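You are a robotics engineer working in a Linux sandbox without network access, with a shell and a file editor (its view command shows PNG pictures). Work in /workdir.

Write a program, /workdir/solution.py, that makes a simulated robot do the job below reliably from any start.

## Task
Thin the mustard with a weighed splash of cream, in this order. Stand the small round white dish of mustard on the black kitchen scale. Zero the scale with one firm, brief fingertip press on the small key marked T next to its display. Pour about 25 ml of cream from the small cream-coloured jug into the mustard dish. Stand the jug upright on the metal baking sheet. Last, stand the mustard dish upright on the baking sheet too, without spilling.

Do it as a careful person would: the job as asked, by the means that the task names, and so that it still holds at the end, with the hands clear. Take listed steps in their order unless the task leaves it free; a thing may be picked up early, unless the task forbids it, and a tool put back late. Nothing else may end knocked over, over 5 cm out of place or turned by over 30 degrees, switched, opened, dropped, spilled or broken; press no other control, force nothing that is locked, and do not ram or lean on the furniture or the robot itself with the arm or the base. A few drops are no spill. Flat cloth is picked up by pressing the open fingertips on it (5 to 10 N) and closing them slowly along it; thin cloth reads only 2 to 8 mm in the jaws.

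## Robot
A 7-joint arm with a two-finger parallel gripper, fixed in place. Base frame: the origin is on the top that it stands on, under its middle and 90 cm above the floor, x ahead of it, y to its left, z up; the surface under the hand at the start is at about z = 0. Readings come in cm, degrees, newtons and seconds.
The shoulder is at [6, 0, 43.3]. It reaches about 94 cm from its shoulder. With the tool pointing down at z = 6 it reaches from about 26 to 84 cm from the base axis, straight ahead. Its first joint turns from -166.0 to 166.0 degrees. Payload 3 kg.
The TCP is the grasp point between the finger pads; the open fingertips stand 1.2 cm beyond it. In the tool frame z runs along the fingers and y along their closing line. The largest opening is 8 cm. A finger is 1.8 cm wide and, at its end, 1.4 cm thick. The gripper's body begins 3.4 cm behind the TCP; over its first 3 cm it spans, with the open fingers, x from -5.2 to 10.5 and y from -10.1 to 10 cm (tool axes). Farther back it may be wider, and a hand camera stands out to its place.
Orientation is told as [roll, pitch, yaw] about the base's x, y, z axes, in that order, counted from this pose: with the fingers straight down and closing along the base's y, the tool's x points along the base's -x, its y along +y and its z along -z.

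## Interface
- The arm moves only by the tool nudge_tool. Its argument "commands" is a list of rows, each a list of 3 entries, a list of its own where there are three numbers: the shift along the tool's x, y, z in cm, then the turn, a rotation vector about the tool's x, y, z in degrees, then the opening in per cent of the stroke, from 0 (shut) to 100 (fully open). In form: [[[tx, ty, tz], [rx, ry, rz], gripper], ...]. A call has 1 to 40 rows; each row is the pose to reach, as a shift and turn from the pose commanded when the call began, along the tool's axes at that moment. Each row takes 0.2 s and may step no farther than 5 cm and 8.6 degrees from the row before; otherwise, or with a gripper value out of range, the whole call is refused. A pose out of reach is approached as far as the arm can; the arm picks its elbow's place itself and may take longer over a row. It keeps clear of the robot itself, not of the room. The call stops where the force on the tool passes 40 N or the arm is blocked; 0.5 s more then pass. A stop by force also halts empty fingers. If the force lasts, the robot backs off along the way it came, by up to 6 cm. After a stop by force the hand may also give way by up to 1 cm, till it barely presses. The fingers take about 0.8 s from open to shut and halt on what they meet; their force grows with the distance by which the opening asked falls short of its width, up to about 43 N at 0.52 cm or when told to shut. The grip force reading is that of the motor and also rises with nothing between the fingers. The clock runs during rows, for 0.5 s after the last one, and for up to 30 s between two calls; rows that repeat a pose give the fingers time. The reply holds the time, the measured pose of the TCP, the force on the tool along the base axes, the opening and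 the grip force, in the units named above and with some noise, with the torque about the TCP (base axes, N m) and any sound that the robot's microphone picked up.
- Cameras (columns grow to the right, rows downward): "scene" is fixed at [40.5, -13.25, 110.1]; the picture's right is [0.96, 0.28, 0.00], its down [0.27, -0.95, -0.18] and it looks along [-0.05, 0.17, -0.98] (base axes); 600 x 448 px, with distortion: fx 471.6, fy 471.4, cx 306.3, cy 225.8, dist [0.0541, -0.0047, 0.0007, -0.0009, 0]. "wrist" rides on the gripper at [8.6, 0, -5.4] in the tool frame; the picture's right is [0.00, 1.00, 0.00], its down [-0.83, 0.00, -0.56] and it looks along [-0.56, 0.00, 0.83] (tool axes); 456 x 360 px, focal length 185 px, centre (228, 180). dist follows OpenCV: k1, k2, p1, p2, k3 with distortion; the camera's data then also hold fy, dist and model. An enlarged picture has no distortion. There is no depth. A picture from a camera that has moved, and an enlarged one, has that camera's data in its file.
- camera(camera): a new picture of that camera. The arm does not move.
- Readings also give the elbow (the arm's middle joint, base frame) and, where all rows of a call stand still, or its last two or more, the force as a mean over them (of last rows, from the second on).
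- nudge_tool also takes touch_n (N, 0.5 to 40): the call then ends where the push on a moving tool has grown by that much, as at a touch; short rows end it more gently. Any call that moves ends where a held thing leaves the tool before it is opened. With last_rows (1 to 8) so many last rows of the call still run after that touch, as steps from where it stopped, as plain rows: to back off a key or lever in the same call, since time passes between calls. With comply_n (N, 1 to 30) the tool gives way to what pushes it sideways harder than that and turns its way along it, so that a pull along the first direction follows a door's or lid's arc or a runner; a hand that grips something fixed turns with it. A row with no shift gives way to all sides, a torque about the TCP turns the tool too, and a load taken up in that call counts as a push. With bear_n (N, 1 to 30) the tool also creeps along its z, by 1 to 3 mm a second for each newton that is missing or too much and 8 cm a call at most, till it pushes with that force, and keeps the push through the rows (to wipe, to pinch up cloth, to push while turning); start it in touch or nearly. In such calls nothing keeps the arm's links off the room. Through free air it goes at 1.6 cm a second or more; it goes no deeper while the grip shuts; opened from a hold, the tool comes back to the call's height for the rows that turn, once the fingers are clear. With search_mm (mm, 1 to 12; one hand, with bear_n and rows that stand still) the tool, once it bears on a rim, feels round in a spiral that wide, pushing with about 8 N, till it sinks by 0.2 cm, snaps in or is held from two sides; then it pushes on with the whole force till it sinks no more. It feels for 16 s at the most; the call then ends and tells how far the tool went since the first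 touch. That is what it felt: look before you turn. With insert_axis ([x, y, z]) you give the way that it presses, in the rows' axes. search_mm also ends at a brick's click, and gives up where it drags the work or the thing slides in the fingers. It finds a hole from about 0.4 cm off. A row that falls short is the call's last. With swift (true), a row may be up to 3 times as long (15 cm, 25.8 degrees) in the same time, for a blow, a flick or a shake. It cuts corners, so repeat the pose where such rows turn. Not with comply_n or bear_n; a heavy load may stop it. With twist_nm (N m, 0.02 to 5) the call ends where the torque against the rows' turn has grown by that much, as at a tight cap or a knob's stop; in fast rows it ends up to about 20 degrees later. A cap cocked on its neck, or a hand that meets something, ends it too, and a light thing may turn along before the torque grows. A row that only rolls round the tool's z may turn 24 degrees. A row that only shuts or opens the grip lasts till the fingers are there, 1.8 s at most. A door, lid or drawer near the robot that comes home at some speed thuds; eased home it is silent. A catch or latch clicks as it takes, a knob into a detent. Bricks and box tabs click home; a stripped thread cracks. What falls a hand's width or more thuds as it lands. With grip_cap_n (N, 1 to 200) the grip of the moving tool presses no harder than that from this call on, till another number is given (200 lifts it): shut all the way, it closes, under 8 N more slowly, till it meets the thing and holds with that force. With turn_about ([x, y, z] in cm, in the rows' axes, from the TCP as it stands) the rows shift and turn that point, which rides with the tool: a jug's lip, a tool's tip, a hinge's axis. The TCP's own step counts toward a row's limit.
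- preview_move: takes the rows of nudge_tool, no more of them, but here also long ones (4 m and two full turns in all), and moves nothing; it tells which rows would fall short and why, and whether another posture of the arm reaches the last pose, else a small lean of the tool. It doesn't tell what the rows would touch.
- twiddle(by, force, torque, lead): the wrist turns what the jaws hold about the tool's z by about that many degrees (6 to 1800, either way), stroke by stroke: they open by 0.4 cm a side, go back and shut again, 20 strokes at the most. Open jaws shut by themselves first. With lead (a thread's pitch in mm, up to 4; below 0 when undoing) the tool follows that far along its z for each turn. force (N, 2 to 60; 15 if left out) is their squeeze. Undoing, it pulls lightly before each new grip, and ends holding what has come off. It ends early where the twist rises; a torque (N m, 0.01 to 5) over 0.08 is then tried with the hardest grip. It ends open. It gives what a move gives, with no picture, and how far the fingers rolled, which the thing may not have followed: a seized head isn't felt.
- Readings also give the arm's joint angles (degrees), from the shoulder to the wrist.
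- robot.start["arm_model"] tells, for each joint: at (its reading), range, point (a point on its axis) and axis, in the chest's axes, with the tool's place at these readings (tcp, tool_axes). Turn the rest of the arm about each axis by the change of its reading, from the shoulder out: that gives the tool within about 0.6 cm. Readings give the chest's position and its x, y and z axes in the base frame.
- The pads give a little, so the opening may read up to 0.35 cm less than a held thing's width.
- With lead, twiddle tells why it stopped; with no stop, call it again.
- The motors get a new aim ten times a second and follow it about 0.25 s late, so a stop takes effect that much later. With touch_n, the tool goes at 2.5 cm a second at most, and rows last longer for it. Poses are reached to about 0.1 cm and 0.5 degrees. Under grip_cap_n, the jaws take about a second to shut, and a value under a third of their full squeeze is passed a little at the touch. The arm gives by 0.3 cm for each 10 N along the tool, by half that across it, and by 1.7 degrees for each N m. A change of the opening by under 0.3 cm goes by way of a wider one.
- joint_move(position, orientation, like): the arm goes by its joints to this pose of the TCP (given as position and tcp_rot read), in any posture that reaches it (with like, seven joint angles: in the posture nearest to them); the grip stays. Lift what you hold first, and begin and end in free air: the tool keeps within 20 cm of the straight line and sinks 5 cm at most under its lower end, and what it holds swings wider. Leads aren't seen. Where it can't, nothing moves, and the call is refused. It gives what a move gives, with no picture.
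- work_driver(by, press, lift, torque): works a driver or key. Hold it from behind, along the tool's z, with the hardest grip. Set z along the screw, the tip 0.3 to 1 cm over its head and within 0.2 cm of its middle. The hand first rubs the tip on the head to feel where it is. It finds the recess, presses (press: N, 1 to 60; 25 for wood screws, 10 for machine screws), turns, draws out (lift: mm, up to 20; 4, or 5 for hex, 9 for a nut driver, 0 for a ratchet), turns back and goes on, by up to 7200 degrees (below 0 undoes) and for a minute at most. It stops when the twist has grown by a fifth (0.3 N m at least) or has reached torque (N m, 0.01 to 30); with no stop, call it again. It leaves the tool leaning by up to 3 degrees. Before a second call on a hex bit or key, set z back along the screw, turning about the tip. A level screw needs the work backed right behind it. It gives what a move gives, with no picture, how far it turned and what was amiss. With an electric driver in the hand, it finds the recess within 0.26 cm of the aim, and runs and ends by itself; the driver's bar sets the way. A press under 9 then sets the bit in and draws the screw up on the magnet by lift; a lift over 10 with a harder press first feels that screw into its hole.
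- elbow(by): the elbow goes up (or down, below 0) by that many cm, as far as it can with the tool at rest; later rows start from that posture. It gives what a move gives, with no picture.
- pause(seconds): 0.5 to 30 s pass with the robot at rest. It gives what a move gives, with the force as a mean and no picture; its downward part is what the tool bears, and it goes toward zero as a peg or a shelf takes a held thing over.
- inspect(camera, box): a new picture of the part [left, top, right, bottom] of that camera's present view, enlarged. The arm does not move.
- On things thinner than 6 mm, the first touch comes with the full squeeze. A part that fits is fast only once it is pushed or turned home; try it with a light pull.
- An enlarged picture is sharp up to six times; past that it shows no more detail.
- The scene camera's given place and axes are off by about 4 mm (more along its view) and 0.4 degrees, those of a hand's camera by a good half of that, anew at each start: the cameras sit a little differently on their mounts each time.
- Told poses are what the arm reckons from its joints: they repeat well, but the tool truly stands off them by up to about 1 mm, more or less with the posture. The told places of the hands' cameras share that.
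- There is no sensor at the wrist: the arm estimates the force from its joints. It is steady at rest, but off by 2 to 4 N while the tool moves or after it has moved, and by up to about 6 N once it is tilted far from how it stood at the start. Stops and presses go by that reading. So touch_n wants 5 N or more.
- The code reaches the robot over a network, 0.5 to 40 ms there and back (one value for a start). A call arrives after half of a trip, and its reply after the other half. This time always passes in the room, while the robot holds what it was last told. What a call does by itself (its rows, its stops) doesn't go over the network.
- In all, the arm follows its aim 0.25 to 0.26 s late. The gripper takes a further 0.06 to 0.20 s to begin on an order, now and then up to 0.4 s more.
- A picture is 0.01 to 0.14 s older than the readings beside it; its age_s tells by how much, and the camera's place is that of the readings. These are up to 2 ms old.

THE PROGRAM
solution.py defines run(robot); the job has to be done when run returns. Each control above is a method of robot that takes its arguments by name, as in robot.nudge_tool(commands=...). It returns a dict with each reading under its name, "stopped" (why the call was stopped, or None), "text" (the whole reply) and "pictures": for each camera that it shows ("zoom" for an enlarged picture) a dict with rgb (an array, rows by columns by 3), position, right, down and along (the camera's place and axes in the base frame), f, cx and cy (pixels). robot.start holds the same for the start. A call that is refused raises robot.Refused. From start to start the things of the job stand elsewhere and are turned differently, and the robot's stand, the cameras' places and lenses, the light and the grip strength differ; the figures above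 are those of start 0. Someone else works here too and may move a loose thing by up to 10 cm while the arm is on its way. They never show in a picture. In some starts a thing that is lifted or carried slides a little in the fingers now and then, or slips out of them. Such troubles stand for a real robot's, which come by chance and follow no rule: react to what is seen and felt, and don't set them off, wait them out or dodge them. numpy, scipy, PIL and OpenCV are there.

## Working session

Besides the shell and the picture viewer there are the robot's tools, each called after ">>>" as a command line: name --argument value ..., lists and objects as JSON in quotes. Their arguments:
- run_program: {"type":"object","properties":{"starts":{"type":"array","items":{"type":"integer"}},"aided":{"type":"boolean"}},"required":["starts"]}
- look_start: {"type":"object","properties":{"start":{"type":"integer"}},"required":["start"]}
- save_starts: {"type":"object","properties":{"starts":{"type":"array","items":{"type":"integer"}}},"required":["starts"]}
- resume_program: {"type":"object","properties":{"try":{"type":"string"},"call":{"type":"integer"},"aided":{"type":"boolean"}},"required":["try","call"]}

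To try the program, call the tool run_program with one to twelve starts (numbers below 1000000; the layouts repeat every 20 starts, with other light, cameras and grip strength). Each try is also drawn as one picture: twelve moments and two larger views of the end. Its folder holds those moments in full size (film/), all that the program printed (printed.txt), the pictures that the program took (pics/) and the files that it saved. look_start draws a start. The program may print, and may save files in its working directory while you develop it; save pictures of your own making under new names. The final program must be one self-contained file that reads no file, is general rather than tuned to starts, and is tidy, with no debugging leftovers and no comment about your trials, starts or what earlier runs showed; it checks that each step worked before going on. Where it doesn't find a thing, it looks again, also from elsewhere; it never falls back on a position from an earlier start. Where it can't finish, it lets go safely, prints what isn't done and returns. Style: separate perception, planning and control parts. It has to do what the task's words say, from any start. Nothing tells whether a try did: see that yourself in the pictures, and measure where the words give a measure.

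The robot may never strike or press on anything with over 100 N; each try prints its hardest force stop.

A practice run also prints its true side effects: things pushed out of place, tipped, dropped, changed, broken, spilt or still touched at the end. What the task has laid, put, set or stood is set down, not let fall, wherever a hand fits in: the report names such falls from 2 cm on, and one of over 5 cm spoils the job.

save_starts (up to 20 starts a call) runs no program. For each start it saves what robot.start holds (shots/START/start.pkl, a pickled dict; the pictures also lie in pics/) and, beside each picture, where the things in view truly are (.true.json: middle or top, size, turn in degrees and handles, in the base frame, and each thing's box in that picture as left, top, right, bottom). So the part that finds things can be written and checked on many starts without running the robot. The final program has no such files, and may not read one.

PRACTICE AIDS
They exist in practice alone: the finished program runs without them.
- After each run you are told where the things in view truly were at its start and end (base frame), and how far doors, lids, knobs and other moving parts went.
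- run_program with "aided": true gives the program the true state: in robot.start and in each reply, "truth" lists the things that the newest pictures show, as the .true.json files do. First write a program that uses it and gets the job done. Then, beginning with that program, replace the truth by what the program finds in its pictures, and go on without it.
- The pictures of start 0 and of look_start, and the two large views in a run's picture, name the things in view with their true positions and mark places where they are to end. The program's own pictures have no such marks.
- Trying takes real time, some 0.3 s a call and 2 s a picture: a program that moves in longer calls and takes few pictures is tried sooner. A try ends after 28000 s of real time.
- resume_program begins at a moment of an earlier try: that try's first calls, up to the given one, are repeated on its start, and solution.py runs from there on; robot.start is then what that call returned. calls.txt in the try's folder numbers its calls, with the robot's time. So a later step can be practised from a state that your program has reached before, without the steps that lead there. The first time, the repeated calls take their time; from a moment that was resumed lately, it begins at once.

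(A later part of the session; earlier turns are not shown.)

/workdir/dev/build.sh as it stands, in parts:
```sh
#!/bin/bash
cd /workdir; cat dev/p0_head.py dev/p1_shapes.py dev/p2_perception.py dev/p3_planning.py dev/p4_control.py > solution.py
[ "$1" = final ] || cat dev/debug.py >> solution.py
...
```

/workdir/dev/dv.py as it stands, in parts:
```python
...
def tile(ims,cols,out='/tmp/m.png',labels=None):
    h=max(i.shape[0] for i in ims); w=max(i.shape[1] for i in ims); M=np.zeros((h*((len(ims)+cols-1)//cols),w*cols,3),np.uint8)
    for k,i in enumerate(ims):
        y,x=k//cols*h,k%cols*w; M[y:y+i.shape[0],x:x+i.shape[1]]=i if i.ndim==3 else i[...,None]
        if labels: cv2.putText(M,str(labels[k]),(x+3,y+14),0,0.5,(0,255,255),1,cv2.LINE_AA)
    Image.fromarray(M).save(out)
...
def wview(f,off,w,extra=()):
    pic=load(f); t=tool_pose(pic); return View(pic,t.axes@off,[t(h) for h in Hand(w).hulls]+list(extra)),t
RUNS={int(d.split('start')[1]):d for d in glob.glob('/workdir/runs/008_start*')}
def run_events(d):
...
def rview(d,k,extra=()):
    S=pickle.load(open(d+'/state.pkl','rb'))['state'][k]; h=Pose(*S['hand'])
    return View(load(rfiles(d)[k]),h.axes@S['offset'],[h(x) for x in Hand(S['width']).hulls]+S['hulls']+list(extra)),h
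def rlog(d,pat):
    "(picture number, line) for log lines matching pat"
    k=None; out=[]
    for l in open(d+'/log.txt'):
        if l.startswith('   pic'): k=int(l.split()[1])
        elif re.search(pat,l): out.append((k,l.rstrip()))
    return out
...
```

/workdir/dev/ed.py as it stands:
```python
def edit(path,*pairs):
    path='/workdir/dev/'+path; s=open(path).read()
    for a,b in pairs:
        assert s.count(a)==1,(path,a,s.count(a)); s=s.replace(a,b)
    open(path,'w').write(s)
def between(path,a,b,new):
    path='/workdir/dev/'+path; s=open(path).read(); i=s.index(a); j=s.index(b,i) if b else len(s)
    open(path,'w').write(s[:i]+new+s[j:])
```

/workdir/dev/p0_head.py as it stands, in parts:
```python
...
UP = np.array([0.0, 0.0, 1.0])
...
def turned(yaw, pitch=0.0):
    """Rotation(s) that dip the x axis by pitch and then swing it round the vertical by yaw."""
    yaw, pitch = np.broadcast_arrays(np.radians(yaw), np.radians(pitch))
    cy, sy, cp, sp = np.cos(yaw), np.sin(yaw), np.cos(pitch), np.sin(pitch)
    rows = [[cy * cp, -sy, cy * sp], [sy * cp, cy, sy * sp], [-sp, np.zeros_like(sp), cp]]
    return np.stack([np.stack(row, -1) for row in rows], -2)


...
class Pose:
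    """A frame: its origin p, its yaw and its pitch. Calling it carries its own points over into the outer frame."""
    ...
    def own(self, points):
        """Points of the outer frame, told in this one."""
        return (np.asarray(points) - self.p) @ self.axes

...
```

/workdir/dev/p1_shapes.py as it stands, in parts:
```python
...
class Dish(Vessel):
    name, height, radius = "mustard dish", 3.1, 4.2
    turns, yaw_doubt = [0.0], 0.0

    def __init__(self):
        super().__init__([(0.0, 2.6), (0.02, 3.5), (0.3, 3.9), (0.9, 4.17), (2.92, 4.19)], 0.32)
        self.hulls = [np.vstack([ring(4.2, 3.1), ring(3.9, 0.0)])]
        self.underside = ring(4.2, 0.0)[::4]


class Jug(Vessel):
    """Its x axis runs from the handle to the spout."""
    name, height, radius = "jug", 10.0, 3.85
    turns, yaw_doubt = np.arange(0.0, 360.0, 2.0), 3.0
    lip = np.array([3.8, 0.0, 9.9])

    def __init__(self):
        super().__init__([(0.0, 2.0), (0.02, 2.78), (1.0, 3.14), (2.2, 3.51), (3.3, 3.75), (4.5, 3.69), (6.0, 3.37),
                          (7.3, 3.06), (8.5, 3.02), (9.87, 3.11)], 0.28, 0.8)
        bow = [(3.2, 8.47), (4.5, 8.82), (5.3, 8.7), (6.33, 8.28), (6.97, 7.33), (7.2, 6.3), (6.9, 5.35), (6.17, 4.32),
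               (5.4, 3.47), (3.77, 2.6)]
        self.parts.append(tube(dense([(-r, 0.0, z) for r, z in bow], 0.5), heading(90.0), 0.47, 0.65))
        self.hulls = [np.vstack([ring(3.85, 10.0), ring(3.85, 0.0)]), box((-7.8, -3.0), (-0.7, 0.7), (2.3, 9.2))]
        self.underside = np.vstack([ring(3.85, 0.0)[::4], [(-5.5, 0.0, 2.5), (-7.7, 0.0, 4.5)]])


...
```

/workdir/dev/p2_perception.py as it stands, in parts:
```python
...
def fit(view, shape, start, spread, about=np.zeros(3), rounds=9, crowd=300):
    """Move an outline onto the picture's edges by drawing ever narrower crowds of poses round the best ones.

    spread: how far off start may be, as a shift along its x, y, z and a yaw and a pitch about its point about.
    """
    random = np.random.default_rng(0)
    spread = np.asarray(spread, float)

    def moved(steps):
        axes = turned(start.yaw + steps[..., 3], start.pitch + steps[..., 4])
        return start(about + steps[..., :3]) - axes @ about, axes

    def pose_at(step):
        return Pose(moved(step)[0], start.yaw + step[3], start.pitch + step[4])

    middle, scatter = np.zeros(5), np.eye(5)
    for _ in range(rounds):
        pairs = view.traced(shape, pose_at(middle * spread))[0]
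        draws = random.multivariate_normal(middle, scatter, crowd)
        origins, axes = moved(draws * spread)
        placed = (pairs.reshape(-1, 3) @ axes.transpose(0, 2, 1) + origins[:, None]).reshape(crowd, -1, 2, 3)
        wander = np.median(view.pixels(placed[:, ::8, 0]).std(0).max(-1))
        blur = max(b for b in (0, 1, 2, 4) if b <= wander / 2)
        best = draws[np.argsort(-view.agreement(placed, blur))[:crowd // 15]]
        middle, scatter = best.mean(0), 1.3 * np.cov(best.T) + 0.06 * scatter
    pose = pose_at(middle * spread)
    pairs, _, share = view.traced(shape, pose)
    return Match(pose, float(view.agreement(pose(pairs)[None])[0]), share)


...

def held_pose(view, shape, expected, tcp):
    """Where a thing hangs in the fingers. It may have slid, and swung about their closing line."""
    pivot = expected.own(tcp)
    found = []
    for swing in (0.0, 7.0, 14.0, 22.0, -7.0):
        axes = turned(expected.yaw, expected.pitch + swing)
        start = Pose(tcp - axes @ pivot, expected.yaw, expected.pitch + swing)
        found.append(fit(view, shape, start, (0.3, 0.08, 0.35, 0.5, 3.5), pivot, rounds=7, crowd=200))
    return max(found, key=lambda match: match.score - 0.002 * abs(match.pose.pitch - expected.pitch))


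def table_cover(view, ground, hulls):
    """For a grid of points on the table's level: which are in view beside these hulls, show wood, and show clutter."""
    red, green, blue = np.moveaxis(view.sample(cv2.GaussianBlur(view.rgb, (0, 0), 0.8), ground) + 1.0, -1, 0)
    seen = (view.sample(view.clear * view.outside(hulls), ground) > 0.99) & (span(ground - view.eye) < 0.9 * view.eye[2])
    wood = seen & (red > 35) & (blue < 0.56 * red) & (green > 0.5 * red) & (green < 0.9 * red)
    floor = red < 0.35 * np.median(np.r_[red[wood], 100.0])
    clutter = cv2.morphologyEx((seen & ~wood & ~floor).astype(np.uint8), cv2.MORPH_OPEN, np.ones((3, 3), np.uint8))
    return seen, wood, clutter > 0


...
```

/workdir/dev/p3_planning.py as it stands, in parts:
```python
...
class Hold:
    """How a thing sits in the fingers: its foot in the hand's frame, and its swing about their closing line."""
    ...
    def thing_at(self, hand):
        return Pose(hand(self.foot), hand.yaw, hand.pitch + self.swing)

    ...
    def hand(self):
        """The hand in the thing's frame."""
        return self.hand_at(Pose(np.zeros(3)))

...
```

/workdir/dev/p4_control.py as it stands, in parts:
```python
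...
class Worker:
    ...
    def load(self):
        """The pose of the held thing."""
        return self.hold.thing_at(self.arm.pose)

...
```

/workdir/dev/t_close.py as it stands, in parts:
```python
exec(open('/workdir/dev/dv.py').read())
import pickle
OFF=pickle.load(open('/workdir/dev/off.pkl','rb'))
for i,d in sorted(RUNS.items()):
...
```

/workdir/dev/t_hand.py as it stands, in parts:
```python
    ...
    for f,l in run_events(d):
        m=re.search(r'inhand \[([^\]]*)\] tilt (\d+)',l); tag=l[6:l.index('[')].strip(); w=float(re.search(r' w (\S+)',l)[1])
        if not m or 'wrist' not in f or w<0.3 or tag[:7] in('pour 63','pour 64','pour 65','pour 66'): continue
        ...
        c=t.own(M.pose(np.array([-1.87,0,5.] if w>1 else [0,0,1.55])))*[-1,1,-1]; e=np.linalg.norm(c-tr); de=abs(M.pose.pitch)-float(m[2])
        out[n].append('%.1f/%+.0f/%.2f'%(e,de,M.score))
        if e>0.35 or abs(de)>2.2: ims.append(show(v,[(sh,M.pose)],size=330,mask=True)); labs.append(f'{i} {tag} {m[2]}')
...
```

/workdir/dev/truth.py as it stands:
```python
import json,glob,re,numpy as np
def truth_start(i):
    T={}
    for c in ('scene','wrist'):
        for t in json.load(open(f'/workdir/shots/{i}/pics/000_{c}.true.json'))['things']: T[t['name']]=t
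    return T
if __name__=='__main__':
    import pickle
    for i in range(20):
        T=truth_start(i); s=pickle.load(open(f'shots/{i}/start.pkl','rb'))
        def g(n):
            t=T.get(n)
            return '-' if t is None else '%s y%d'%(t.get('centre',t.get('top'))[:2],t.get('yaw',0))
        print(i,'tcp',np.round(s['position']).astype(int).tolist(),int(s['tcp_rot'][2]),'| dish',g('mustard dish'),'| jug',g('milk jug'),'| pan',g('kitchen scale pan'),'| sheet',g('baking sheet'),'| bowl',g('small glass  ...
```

```bash
cd /workdir; cp dev/p2_perception.py /tmp/p2_old.py; cat > /tmp/e.py <<'E'
exec(open('/workdir/dev/ed.py').read())
edit('p2_perception.py',
('''    spread: how far off start may be, as a shift along its x, y, z and a yaw and a pitch about its point about.''',
 '''    spread: how far off start may be, as a shift ahead, aside and up, and a yaw and a pitch about its point about.'''),
('return start(about + steps[..., :3]) - axes @ about, axes','return Pose(start(about), start.yaw)(steps[..., :3]) - axes @ about, axes'))
between('p2_perception.py','def held_pose(','def table_cover','''def gripped_pose(view, shape, expected):
    """Where a thing stands once the fingers have shut on it."""
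    return fit(view, shape, expected, (0.15, 0.08, 0.1, 0.5, 0.0))


def held_pose(view, shape, expected, pivot):
    """Where a thing hangs in the fingers. It may have sunk between them, and swung about the point that they pinch."""
    pivot = expected.own(pivot)
    found = []
    for sink, swing in [(0.0, 0.0), (0.6, 0.0)] + [(0.0, swing) for swing in shape.swings]:
        axes = turned(expected.yaw, expected.pitch + swing)
        start = Pose(expected(pivot) - sink * UP - axes @ pivot, expected.yaw, expected.pitch + swing)
        found.append(fit(view, shape, start, (0.02, 0.03, 0.2, 0.4, 2.5), pivot, rounds=6, crowd=160))
    return max(found, key=lambda match: match.score - 0.001 * abs(match.pose.pitch - expected.pitch))


''')
edit('p1_shapes.py',('    turns, yaw_doubt = [0.0], 0.0\n','    turns, yaw_doubt, swings = [0.0], 0.0, [-7.0, 7.0]\n'),
('turns, yaw_doubt = np.arange(0.0, 360.0, 2.0), 3.0','turns, yaw_doubt, swings = np.arange(0.0, 360.0, 2.0), 3.0, [-14.0, -7.0, 7.0, 14.0, 21.0, 28.0, 36.0, 44.0]'))
E
python3 /tmp/e.py
cat > /tmp/t8.py <<'E'
exec(open('/workdir/dev/dv.py').read())
import pickle
from multiprocessing import Pool
OFF=pickle.load(open('/workdir/dev/off.pkl','rb'))
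PIV=np.array(eval(sys.argv[1])) if len(sys.argv)>1 else np.array([0.2,0,0.4])
def one(i):
    d=RUNS[i]; prev=None; out={'jug':[],'dish':[]}
    for f,l in run_events(d):
        m=re.search(r'inhand \[([^\]]*)\] tilt (\d+)',l); tag=l[6:l.index('[')].strip(); w=float(re.search(r' w (\S+)',l)[1])
        if not m or 'wrist' not in f or w<0.3 or tag[:7] in('pour 63','pour 64','pour 65','pour 66'): continue
        v,t=wview(f,OFF[i],w); tr=np.array(m[1].split(),float); n='jug' if w>1 else 'dish'; sh=JUG if w>1 else DISH
        if tag=='shut': prev=(np.array([-tr[0]+1.87,0,-8.45]) if w>1 else np.array([0,4*np.sign(tr[1]),-2.9]),0.)
        st=Pose(t(prev[0]),t.yaw,t.pitch+prev[1]); t0=time.time()
        M=gripped_pose(v,sh,st) if tag=='shut' else held_pose(v,sh,st,t(PIV)); prev=(t.own(M.pose.p),M.pose.pitch-t.pitch)
        c=t.own(M.pose(np.array([-1.87,0,5.] if w>1 else [0,0,1.55])))*[-1,1,-1]; e=np.linalg.norm(c-tr); de=abs(M.pose.pitch)-float(m[2])
        out[n].append('%.1f/%+.0f/%.2f'%(e,de,M.score))
    return i,'J',' '.join(out['jug']),'  D',' '.join(out['dish'])
with Pool(2) as P:
    for r in P.map(one,[i for i in sorted(RUNS) if i not in (6,9)]): print(*r)
E
time OMP_NUM_THREADS=1 python3 /tmp/t8.py
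```

```text
0 J 0.1/+0/0.75 0.1/+0/0.74 0.1/+0/0.60 0.1/+0/0.61 0.0/+1/0.62 0.1/+0/0.62 0.1/+0/0.58   D 0.2/+0/0.94 0.2/+0/0.95 0.2/+0/0.87 0.1/-1/0.87
2 J 0.1/+0/0.55 0.2/-1/0.51 0.2/-1/0.72 0.0/+0/0.64 0.1/+0/0.72 0.1/-0/0.68 0.1/-1/0.73   D 0.0/+0/0.91 0.2/+1/0.96 0.2/+0/0.82 0.1/+0/0.80
4 J 0.1/+0/0.74 0.1/-0/0.78 0.1/-1/0.66 0.2/+0/0.62 0.0/+0/0.66 0.1/+0/0.70 0.0/-0/0.64   D 0.1/+0/0.92 0.2/+1/0.97 0.2/+0/0.83 0.1/+0/0.91
8 J 0.2/+0/0.70 0.2/+0/0.72 0.2/-2/0.67 0.6/-3/0.62 0.3/-1/0.59 0.3/-2/0.69 0.2/-1/0.69   D 0.1/+0/0.87 0.2/-0/0.91 0.2/+0/0.88 0.1/-1/0.71
10 J 0.2/+0/0.74 0.3/-0/0.62 0.2/+0/0.59 0.2/+0/0.55 0.1/+1/0.55 0.0/+0/0.58 0.2/-1/0.60   D 0.3/+0/0.94 0.3/+0/0.88 0.2/+0/0.79 0.1/-1/0.83
11 J 0.1/+0/0.61 0.1/+0/0.59 0.1/+0/0.71 0.1/+0/0.67 0.1/+0/0.63 0.1/+0/0.70 0.2/+0/0.66   D 0.1/+0/0.94 0.2/+0/0.97
12 J 0.2/+0/0.71 0.3/-1/0.65 0.3/+0/0.62 0.1/+1/0.62 0.2/+1/0.60 0.1/+1/0.63 0.1/+0/0.57   D 0.1/+0/0.87 0.2/+1/0.94
13 J 0.1/+0/0.62 0.2/+0/0.63 0.2/+0/0.68 0.1/+1/0.68 0.1/+0/0.67 0.2/+0/0.70 0.1/+0/0.66   D 0.2/+0/0.96 0.2/+0/0.96 0.2/+0/0.88 0.2/-1/0.83
14 J 0.1/+0/0.75 0.1/+0/0.71 0.2/+0/0.71 0.2/+0/0.64 0.2/+0/0.65 0.3/-1/0.70 0.3/-2/0.68   D 0.2/+0/0.85 0.2/+1/0.92 0.3/+0/0.91 0.3/-1/0.84
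15 J 0.1/+0/0.72 0.1/+0/0.72 0.2/+0/0.73 0.1/+0/0.71 0.2/-1/0.65 0.1/+0/0.72 0.1/+0/0.71   D 0.2/+0/0.82
real	0m35.044s
user	0m58.698s
sys	0m0.675s
```

```bash
cd /workdir; cat > /tmp/t9.py <<'E'
exec(open('/workdir/dev/dv.py').read())
from multiprocessing import Pool
PIV=np.array([0.2,0,0.4])
def one(d):
    out=[]; hold=None
    for k,l in rlog(d,'plan_grasp|held_pose'):
        if 'plan_grasp' in l:
            m=re.search(r'H\((\[.*?\]) sw(\S+) ',l); sh=DISH if 'dish' in l else JUG; hold=Hold(sh,np.array(eval(m.group(1))),float(m.group(2))); fresh=True
            if sh is JUG: out.append('|')
            continue
        if sh is DISH: continue
        v,h=rview(d,k); ex=hold.thing_at(h)
        M=held_pose(v,sh,ex,h(PIV))
        if fresh and abs(M.pose.pitch-ex.pitch)<5: M=gripped_pose(v,sh,ex)
        new=Hold(sh,h.own(M.pose.p),M.pose.pitch-h.pitch)
        changed=np.linalg.norm(M.pose.p-ex.p)>0.25 or abs(M.pose.pitch-ex.pitch)>2.5
        if fresh or changed and M.score>0.42: hold=new
        out.append('%.0f%s%s'%(new.swing,'(%.1f,%.1f)'%(new.hand.p[0],new.hand.p[2]) if fresh or changed else '','' if M.score>0.52 else '[%.2f]'%M.score)); fresh=False
    return d[5:],' '.join(out)
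with Pool(2) as P:
    for r in P.imap(one,sorted(glob.glob('runs/009_*')+glob.glob('runs/01[01]_*'))): print(*r)
E
time OMP_NUM_THREADS=1 python3 /tmp/t9.py
```

```text
009_start26 | 0(-5.7,8.0) 0 -1 0 2(-5.7,8.0) 2 1 3 3 3 | 0(-5.7,8.0) 3(-5.7,8.0) 3 2 3 2 2 3 2 | 0(-5.8,8.1) 0 0 -0 0 0 0 1 0 | 0(-5.8,8.1) -0 -0 -0 -0 0 -0 -0 | 0(-5.9,8.0) 0 2(-5.8,8.0) 1 1 1 2 2 | 0(-5.8,8.0) -1 0 0 -0 -1 -0 -0 | 0(-6.0,8.0) 0 2(-5.9,7.9)[0.50] -0(-5.9,8.0) -1 -1 -0 -0 | 0(-5.9,8.1) -0 0 -0 0 -0 0 0 | | 0(-5.8,8.0) -0 -0 0[0.51] -0 -1 -0 -0 | | 0(-5.9,8.1) -0 0 -0 -0 0 0 2(-5.9,7.9)
009_start36 | 0(-5.8,8.1) -1 4(-5.8,8.1) 4 4 4 4 4 4 4 4 4 4 3
010_start40 | 0(-5.7,8.0) -0 -1 -1 0 0 1 -0 -0 -0 -1 -2(-5.7,8.1) -2
010_start42 | 0(-6.0,8.2) 0 1 -0 1 1(-5.9,8.0) 1 1 1 1 1 1 0 -0
010_start43 | 8(-5.9,8.1) 8 8 8 8 9 10(-6.0,8.1) 9 9 8 8 9 9 9
010_start44 | 8(-5.8,7.9) 8 7 7(-5.8,8.1) 6 7 7(-5.6,8.0) 6 7 6 6 6 5(-5.6,8.2) 5 4
010_start46 | 0(-5.8,8.1) 4(-5.7,8.1) 4 3 4 4 4 5 5 4 4 4 4 4
010_start47 | 8(-5.8,7.9) 7 7 6 7 8 8 8 9 6 6 6 6 8
010_start49 | 0(-6.0,8.3) 0 0 1 0 0(-5.9,8.1) 0 0 0 0 -0 -0 -0 -1
010_start50 | | 8(-5.7,8.0) 9 29(-5.6,7.9) 28 31(-5.6,8.0) 31 31
010_start52 | 8(-5.8,8.0) 7 8 7 7 9 9 9 9 8 7 8 8 8
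010_start53 | 8(-5.9,8.1) 8 8 8 9 8(-5.7,8.0) 7(-5.4,7.7) 7(-5.5,8.0) 6 6 6 5(-5.5,8.1) 5
010_start54 | 0(-5.8,8.0) -1 -1 -0 0 0 0 -1 -0 0 -0 -0 -1
010_start57 | 8(-5.7,8.0) 8 8 8 8 10 9 9 8 8 8 8 8
011_start41 | 0(-5.9,8.2)[0.47] 0 1 1 1 2(-5.8,8.1) 1 1 1 0 0 1 0 -0(-5.8,8.1)
011_start45 | 8(-5.7,8.1) 10(-5.7,8.1)[0.48] 10 10 9 10 9 14(-5.7,8.2) 16(-5.7,8.3) 16 16 | 8(-5.9,8.2) 7 8 8 9 8(-5.7,8.1) 7 7 7 7 6(-5.7,8.3) 6 6
011_start48 | 8(-6.0,8.3) 8 8 8 8 8 8 9 8(-5.7,8.1) 7 7 7 6 7 7 6(-5.7,8.1)
011_start50 | 8(-5.8,8.0) 31(-5.5,8.0) 31 32 32 32 | 8(-5.7,8.0) 35(-5.6,8.0) 36 36 37 37 37 | 8(-5.7,8.1) 8 8 8 10(-5.8,8.1) 10 10 10 10 10 41(-5.4,7.9) 49(-5.4,8.0) 48 49(-5.4,8.4) 53(-5.4,8.4) 64(-5.3,8.1) 67(-5.4,8.0) 70(-5.4,7.9) 69 71(-5.3,7.8)[0.49] 69 70 70 71 | 8(-5.7,8.0) 7 6(-5.7,8.2)[0.24] 6(-5.7,8.4)[0.17] 6(-5.7,8.3)[0.20] 6(-5.7,9.1)[0.18] 7(-5.7,9.0)[0.20] 17(-5.6,7.6)[0.17] 7(-5.7,8.3)[0.19] 22(-5.6,8.2)[0.27] 24(-5.7,8.5)[0.25] 21(-5.5,8.2)[0.25] 24(-5.7,8.5)[0.25] 22(-5.7,8.1)[0.25]
011_start51 | 8(-6.0,8.2) 8 8 7 12(-6.0,8.1) 12 12 12 12 12 12 12 12 12
011_start55 | 8(-5.7,8.0) 7 7 8 7 8 8 9 8 7 8 7 7 7
011_start58 | 8(-5.9,8.0) 8 9 8 8 9 9 8 8 8 8 8 8
011_start59 | 8(-5.7,8.0) 7 6 7 7 7 7 8 7 7 7 7 7 7
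real	2m41.320s
user	5m12.773s
sys	0m2.388s
```

```bash
cd /workdir; cat > /tmp/t10.py <<'E'
exec(open('/workdir/dev/dv.py').read())
ims=[];lab=[]
for d,j in (('runs/011_start50',1),('runs/011_start50',-6),('runs/011_start45',-1),('runs/011_start48',-1),('runs/011_start51',-1),('runs/010_start53',-1)):
    M=pickle.load(open(d+'/state.pkl','rb'))['maps']; b,c,h=M[j]
    im=np.zeros(b.shape+(3,),np.uint8)+40; im[b]=(200,150,60); im[h>0]=(80,120,255); im[c]=(255,0,0)
    im=cv2.resize(im.transpose(1,0,2)[15:,35:],None,fx=4,fy=4,interpolation=cv2.INTER_NEAREST); ims.append(im); lab.append(d[-2:]+' %d'%j)
tile(ims,3,labels=lab)
E
python3 /tmp/t10.py
```

```text
(no output)
```

View /tmp/m.png

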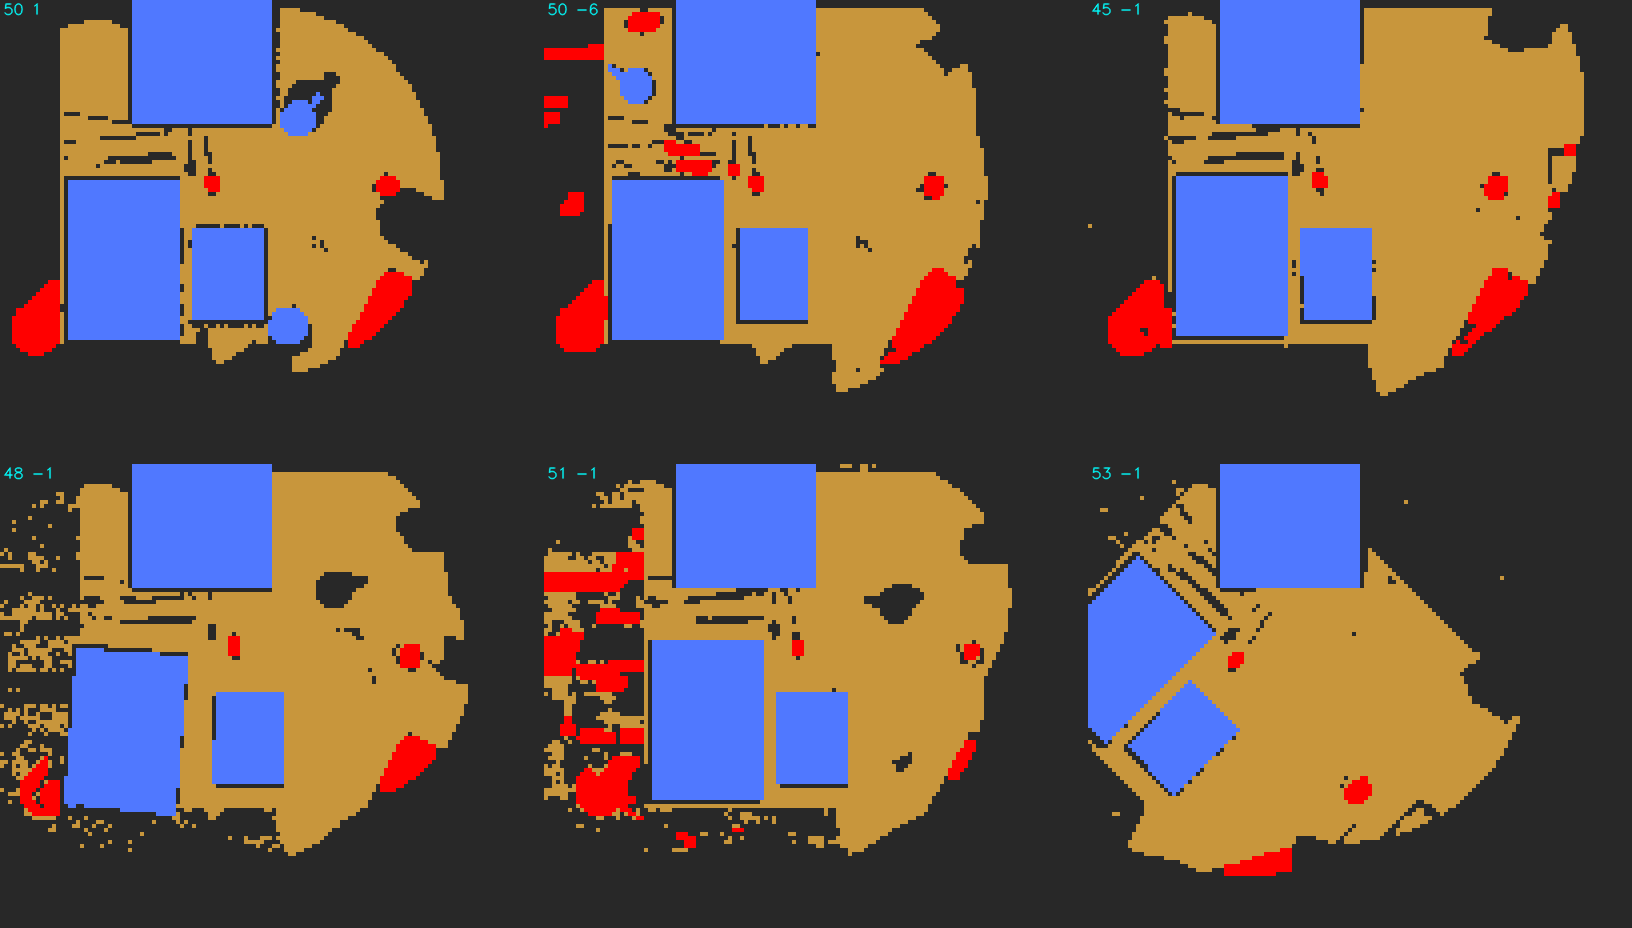

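```bash
cd /workdir; cat > /tmp/t11.py <<'E'
exec(open('/workdir/dev/dv.py').read())
ims=[];lab=[]
for d in ('runs/010_start40','runs/010_start49','runs/011_start41','runs/010_start54','runs/011_start48','runs/011_start55'):
    R=rlog(d,'read_display|>> meter|>> weigh|held_pose view jug'); i=[n for n,(k,l) in enumerate(R) if 'meter' in l][0]
    j=[n for n,(k,l) in enumerate(R) if n>i and 'read_display' not in l][0]
    S=pickle.load(open(d+'/state.pkl','rb'))['state']
    print(d,' '.join('%.0f:%s'%(S[k]['hand'][2],l.split('->')[1].strip()) for k,l in R[i+1:j]))
    k=R[j-1][0]; v,h=rview(d,k); ims.append(cv2.resize((v.rgb*(0.5+0.5*v.clear[...,None])).astype(np.uint8),(300,300))); lab.append('%s hand p%.0f'%(d[-2:],h.pitch))
    k=R[i-1][0]; v,h=rview(d,k); ims.append(cv2.resize(v.rgb.astype(np.uint8),(380,300))); lab.append('hand p%.0f'%h.pitch)
tile(ims,4,labels=lab)
E
python3 /tmp/t11.py
```

```text
runs/010_start40 55:0 56:0 59:0 60:0 63:2 63:4 63:5 63:5 65:10 65:12 65:13 65:14 65:15 65:16 65:17 65:18 65:18 65:19 65:19 66:21 66:22 66:22 67:24
runs/010_start49 56:0 58:0 60:0 62:0 64:5 64:7 64:8 64:8 66:15 66:18 66:19 66:20 66:20 67:22 67:23 67:24
runs/011_start41 55:0 56:0 58:0 60:0 62:2 62:3 62:4 62:4 64:9 64:11 64:12 64:13 64:14 64:14 66:18 66:19 66:20 66:21 66:22 66:22 66:23 66:24
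runs/010_start54 56:0 58:0 60:0 62:0 64:8 64:9 64:11 64:12 64:13 64:14 64:15 64:15 66:18 66:19 66:20 66:21 66:21 66:23 66:24
runs/011_start48 48:0 50:0 52:0 54:0 56:6 56:7 56:8 56:9 56:10 56:10 58:17 58:18 58:19 58:20 58:21 58:22 58:23 58:23 59:24
runs/011_start55 50:0 51:0 53:0 55:5 55:6 55:7 55:8 55:8 57:14 57:16 57:18 57:18 58:21 58:22 58:23 58:24
```

View /tmp/m.png

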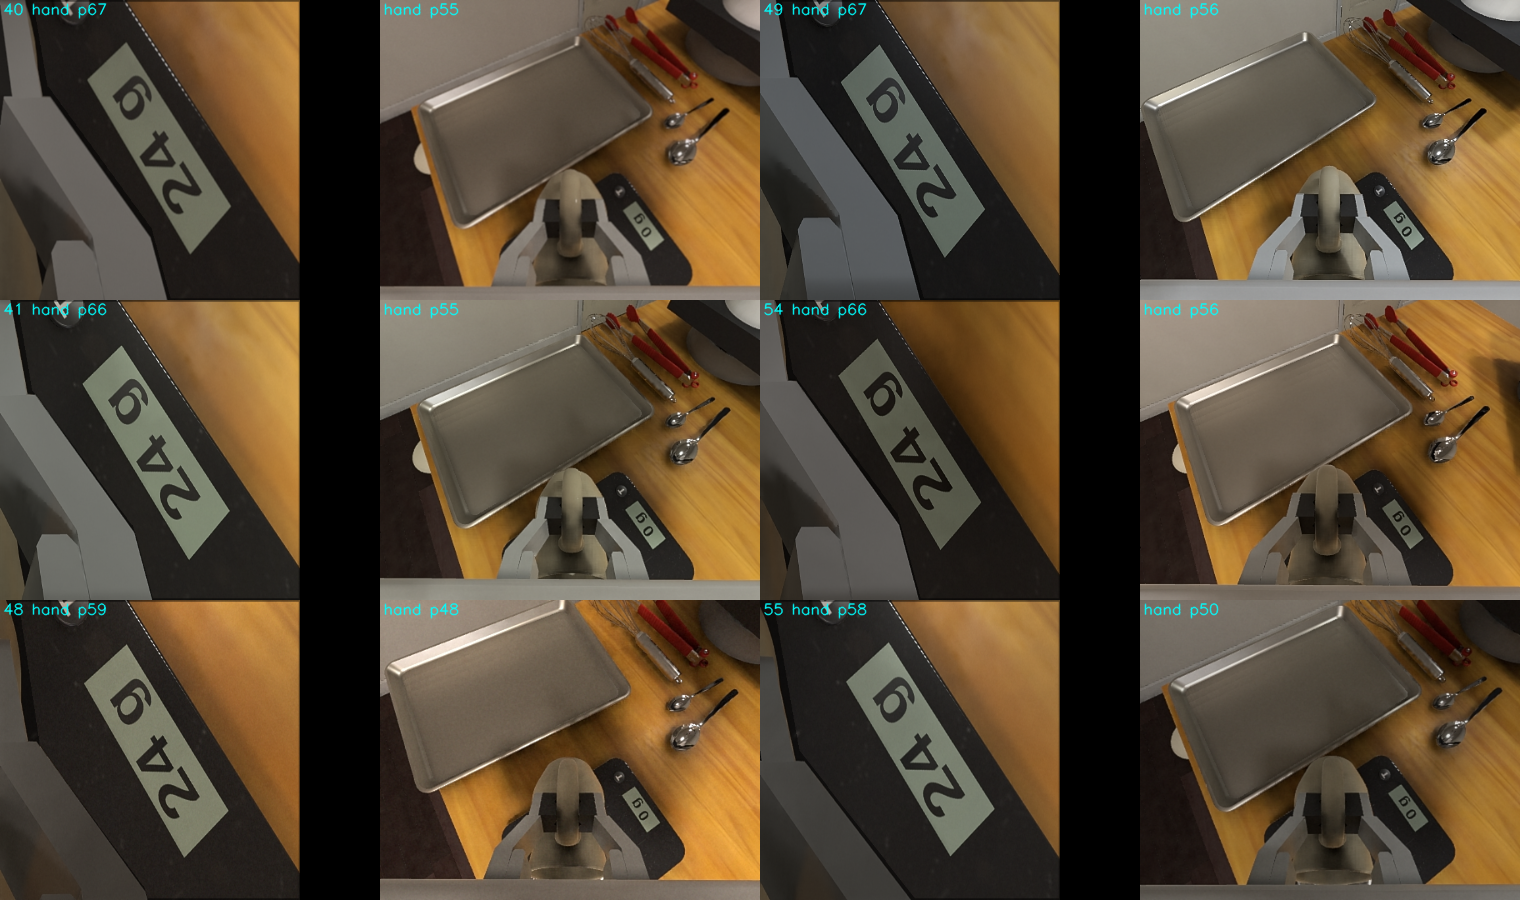

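```bash
cd /workdir/dev; wc -l p*.py; cat p0_head.py p1_shapes.py
```

```text
   66 p0_head.py
  185 p1_shapes.py
  283 p2_perception.py
  252 p3_planning.py
  422 p4_control.py
 1208 total
"""Thin the mustard with a weighed splash of cream.

The file has four parts: the shapes of the things, perception (pictures in, poses and weights out),
planning (grasps, places and routes) and control (the arm, and the job's steps with their checks).
Lengths are in cm, angles in degrees and places in the base frame, unless a name says otherwise.
"""
from contextlib import suppress
from dataclasses import dataclass
from functools import cached_property
from itertools import product

import cv2
import numpy as np
from scipy.spatial.transform import Rotation

UP = np.array([0.0, 0.0, 1.0])
FLAT = np.array([1.0, 1.0, 0.0])


def heading(angle):
    """The level unit vector(s) at this angle from the base's x axis."""
    a = np.radians(angle)
    return np.stack([np.cos(a), np.sin(a), np.zeros_like(a)], -1)


def bearing(vector):
    return np.degrees(np.arctan2(vector[..., 1], vector[..., 0]))


def span(vector):
    """The level length of the vector(s)."""
    return np.hypot(vector[..., 0], vector[..., 1])


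def wrap(angle):
    return (angle + 180.0) % 360.0 - 180.0


def turned(yaw, pitch=0.0):
    """Rotation(s) that dip the x axis by pitch and then swing it round the vertical by yaw."""
    yaw, pitch = np.broadcast_arrays(np.radians(yaw), np.radians(pitch))
    cy, sy, cp, sp = np.cos(yaw), np.sin(yaw), np.cos(pitch), np.sin(pitch)
    rows = [[cy * cp, -sy, cy * sp], [sy * cp, cy, sy * sp], [-sp, np.zeros_like(sp), cp]]
    return np.stack([np.stack(row, -1) for row in rows], -2)


@dataclass(frozen=True, eq=False)
class Pose:
    """A frame: its origin p, its yaw and its pitch. Calling it carries its own points over into the outer frame."""
    p: np.ndarray
    yaw: float = 0.0
    pitch: float = 0.0

    @cached_property
    def axes(self):
        return turned(self.yaw, self.pitch)

    def __call__(self, points):
        return np.asarray(points) @ self.axes.T + self.p

    def own(self, points):
        """Points of the outer frame, told in this one."""
        return (np.asarray(points) - self.p) @ self.axes

    def shifted(self, by):
        return Pose(self.p + by, self.yaw, self.pitch)


# ---------------------------------------------------------------------------------------------------------------------
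# Shapes. Each thing's frame has its origin in the middle of its foot, with z up.
# An outline is an array of short strokes, each a pair of points.
# ---------------------------------------------------------------------------------------------------------------------

ROUND = np.linspace(0.0, 360.0, 49)


def ring(radius, z):
    """A closed level curve; radius is one number, or one for each angle of ROUND."""
    return heading(ROUND) * np.reshape(radius, (-1, 1)) + z * UP


def dense(corners, step):
    """The line through these corners, as points about one step apart."""
    corners = np.asarray(corners, float)
    run = np.r_[0.0, np.cumsum(np.linalg.norm(np.diff(corners, axis=0), axis=1))]
    at = np.linspace(0.0, run[-1], int(run[-1] / step) + 2)
    return np.stack([np.interp(at, run, column) for column in corners.T], -1)


def oblong(length, width, corner, z, step):
    """A closed level oblong with round corners, running anticlockwise."""
    middles = np.array([(1, 1, 0), (-1, 1, 0), (-1, -1, 0), (1, -1, 0)]) * [length / 2 - corner, width / 2 - corner, 0]
    arcs = [middle + heading(np.linspace(0.0, 90.0, 7) + 90.0 * k) * corner for k, middle in enumerate(middles)]
    return dense(np.vstack(arcs + [arcs[0][:1]]), step) + z * UP


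def box(xs, ys, zs):
    return np.array(list(product(xs, ys, zs)), float)


def strokes(*curves):
    return np.vstack([np.stack([curve[:-1], curve[1:]], 1) for curve in curves])


def tube(line, axis, across, along):
    """The surface round a flat curve; axis is the normal of its plane, across and along are the two half widths."""
    sideways = np.cross(np.gradient(line, axis=0), axis)
    sideways /= np.linalg.norm(sideways, axis=1, keepdims=True)
    cosine, sine, _ = heading(np.arange(-15.0, 390.0, 30.0)).T[..., None]
    return line[:, None] + across * cosine * sideways[:, None] + along * sine * axis


def contour(surface, eye):
    """The strokes along which a surface (a grid of points) turns away from an eye."""
    normals = np.cross(np.gradient(surface, axis=0), np.gradient(surface, axis=1))
    facing = (normals * (eye - surface)).sum(-1) / np.linalg.norm(normals, axis=-1)
    grid = np.dstack([surface, facing])
    a, b, c, d = (part.reshape(-1, 4) for part in (grid[:-1, :-1], grid[1:, :-1], grid[1:, 1:], grid[:-1, 1:]))
    starts = np.stack([a, b, c, d], 1)
    ends = np.roll(starts, 1, axis=1)
    crossed = (starts[..., 3] > 0) != (ends[..., 3] > 0)
    crossed &= crossed.sum(1, keepdims=True) == 2
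    start, end = starts[crossed], ends[crossed]
    return (start + (end - start) * start[:, 3:] / (start[:, 3:] - end[:, 3:]))[:, :3].reshape(-1, 2, 3)


class Vessel:
    """A hollow round body: pairs of height and outer radius, a rounded rim, and perhaps a spout along x."""
    yaws, place_doubt, least_score = [0.0], 0.3, 0.48

    def __init__(self, profile, wall, spout=0.0):
        self.zs, self.radii = dense(profile, 0.3).T
        flare = spout * np.exp(-(wrap(ROUND) / 19.5) ** 2)
        top, radius = profile[-1]
        self.body = np.array([ring(r + flare * np.clip(1 - (top - z) / 2.2, 0, 1) ** 1.5, z)
                              for z, r in zip(self.zs, self.radii)])
        self.bead = tube(ring(radius - wall / 2 + flare, top), UP, wall / 2, wall / 2)
        self.rim = strokes(ring(radius, top), ring(radius - wall, top))
        self.parts = [self.body]

    def outline(self, eye):
        pairs = np.vstack([contour(part, eye) for part in self.parts])
        middles = pairs.mean(1)
        toward = (eye - middles) / np.linalg.norm(eye - middles, axis=1, keepdims=True)
        rays = middles[:, None] + toward[:, None] * np.arange(0.4, 11.0, 0.4)[:, None]
        hidden = span(rays) < np.interp(rays[..., 2], self.zs, self.radii, left=0.0, right=0.0) - 0.06
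        bead = contour(self.bead, eye)
        return np.vstack([bead[bead[..., 2].mean(1) > self.zs[-1] - 0.05], pairs[~hidden.any(1)]])


class Dish(Vessel):
    name, height, radius = "mustard dish", 3.1, 4.2
    turns, yaw_doubt, swings = [0.0], 0.0, [-7.0, 7.0]

    def __init__(self):
        super().__init__([(0.0, 2.6), (0.02, 3.5), (0.3, 3.9), (0.9, 4.17), (2.92, 4.19)], 0.32)
        self.hulls = [np.vstack([ring(4.2, 3.1), ring(3.9, 0.0)])]
        self.underside = ring(4.2, 0.0)[::4]


class Jug(Vessel):
    """Its x axis runs from the handle to the spout."""
    name, height, radius = "jug", 10.0, 3.85
    turns, yaw_doubt, swings = np.arange(0.0, 360.0, 2.0), 3.0, [-14.0, -7.0, 7.0, 14.0, 21.0, 28.0, 36.0, 44.0]
    lip = np.array([3.8, 0.0, 9.9])

    def __init__(self):
        super().__init__([(0.0, 2.0), (0.02, 2.78), (1.0, 3.14), (2.2, 3.51), (3.3, 3.75), (4.5, 3.69), (6.0, 3.37),
                          (7.3, 3.06), (8.5, 3.02), (9.87, 3.11)], 0.28, 0.8)
        bow = [(3.2, 8.47), (4.5, 8.82), (5.3, 8.7), (6.33, 8.28), (6.97, 7.33), (7.2, 6.3), (6.9, 5.35), (6.17, 4.32),
               (5.4, 3.47), (3.77, 2.6)]
        self.parts.append(tube(dense([(-r, 0.0, z) for r, z in bow], 0.5), heading(90.0), 0.47, 0.65))
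        self.hulls = [np.vstack([ring(3.85, 10.0), ring(3.85, 0.0)]), box((-7.8, -3.0), (-0.7, 0.7), (2.3, 9.2))]
        self.underside = np.vstack([ring(3.85, 0.0)[::4], [(-5.5, 0.0, 2.5), (-7.7, 0.0, 4.5)]])


class Display:
    """The scale's window, in the scale's frame."""
    middle, size = np.array([-8.6, 0.0, 1.8]), (2.44, 6.04)

    def __init__(self):
        self.edges = strokes(oblong(*self.size, 0.01, 0.0, 0.35) + self.middle)

    def outline(self, eye):
        return self.edges


class Scale:
    """Its x axis runs from the display to the far end. Its floor is the weighing pan."""
    name, height, least_score = "scale", 1.8, 0.58
    yaws, turns, place_doubt, yaw_doubt = np.arange(0.0, 360.0, 4.0), [0.0], 0.4, 1.5
    floor, floor_size = np.array([1.8, 0.0, 1.8]), np.array([14.0, 14.6])
    key = np.array([-8.6, -5.5, 2.1])
    display = Display()

    def __init__(self):
        self.top = strokes(oblong(22.0, 16.7, 1.2, 1.8, 1.0))
        self.rim = np.vstack([self.top, self.display.edges])
        self.hulls = [box((-11.0, 11.0), (-8.35, 8.35), (0.0, 1.8))]

    def outline(self, eye):
        facing = np.cross(self.top[:, 1] - self.top[:, 0], eye - self.top[:, 0])[:, 2] < 0
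        return np.vstack([self.top - 1.5 * UP * facing[:, None, None], self.display.edges])


class Sheet:
    """Its x axis runs along its length."""
    name, height, least_score = "baking sheet", 1.8, 0.56
    yaws, turns, place_doubt, yaw_doubt = np.arange(0.0, 180.0, 2.0), [0.0], 0.7, 1.5
    floor, floor_size = np.array([0.0, 0.0, 0.4]), np.array([35.5, 23.5])

    def __init__(self):
        self.rim = strokes(oblong(39.0, 27.0, 2.5, 1.7, 1.2))
        walls = [box((18.0, 19.5), (-13.5, 13.5), (0.0, 1.8)), box((-19.5, 19.5), (12.0, 13.5), (0.0, 1.8))]
        self.hulls = [box((-19.5, 19.5), (-13.5, 13.5), (0.0, 0.4))] + walls + [wall * [-1, -1, 1] for wall in walls]

    def outline(self, eye):
        return np.vstack([self.rim, strokes(oblong(*self.floor_size, 1.0, self.floor[2], 1.2))])


class Hand:
    """The gripper at some opening. Its origin is the TCP; x points away from the camera and z up the fingers."""
    camera, camera_lean = np.array([-8.57, 0.0, 5.47]), 34.2
    tip = 1.2
    underside = np.vstack([box((-1.0, 1.0), (-2.7, 0.0, 2.7), (-1.8,)),
                           box(np.linspace(-10.5, 5.2, 7), np.linspace(-10.1, 10.1, 9), (2.4,))])

    def __init__(self, opening):
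        pad = box((-0.88, 0.88), (0.05, 1.46), (-1.0, 0.66))
        shank = np.vstack([box((-1.05, 1.05), (0.76, 1.48), (0.6,)), box((-1.05, 1.05), (1.74, 2.53), (2.2,))])
        root = box((-1.05, 1.05), (1.2, 2.54), (2.2, 3.6))
        lines = [[(-0.88, 0.08, -0.98), (-0.88, 1.45, -0.98), (-0.88, 1.45, 0.48)],
                 [(-0.88, 0.94, -0.98), (-0.88, 0.94, 0.48)],
                 [(-1.05, 1.48, 0.66), (-1.05, 2.53, 2.21), (-1.05, 2.53, 3.1)],
                 [(-1.05, 0.79, 0.77), (-1.05, 1.76, 2.23)],
                 [(0.88, 0.1, 0.52), (0.88, 0.78, 0.52), (1.05, 1.62, 1.92)]]

        def both(parts):
            return [(part + [0.0, opening / 2, 0.0]) * [1, side, 1] for part in parts for side in (1, -1)]

        self.hulls = both([pad, shank, root]) + [box((-2.0, 3.0), (-10.0, 10.0), (3.58, 6.0))]
        palm = dense([(-2.0, -2.0, 3.58), (-2.0, 2.0, 3.58)], 0.12)
        self.edges = strokes(palm, *both([dense(line, 0.12) for line in lines]))

    def outline(self, eye):
        return self.edges


THINGS = SCALE, SHEET, DISH, JUG = Scale(), Sheet(), Dish(), Jug()
PLATFORM = box((-19.5, 15.3), (-12.5, 22.2), (0.0, 10.0))
SHOULDER = np.array([6.0, 0.0, 0.0])
```

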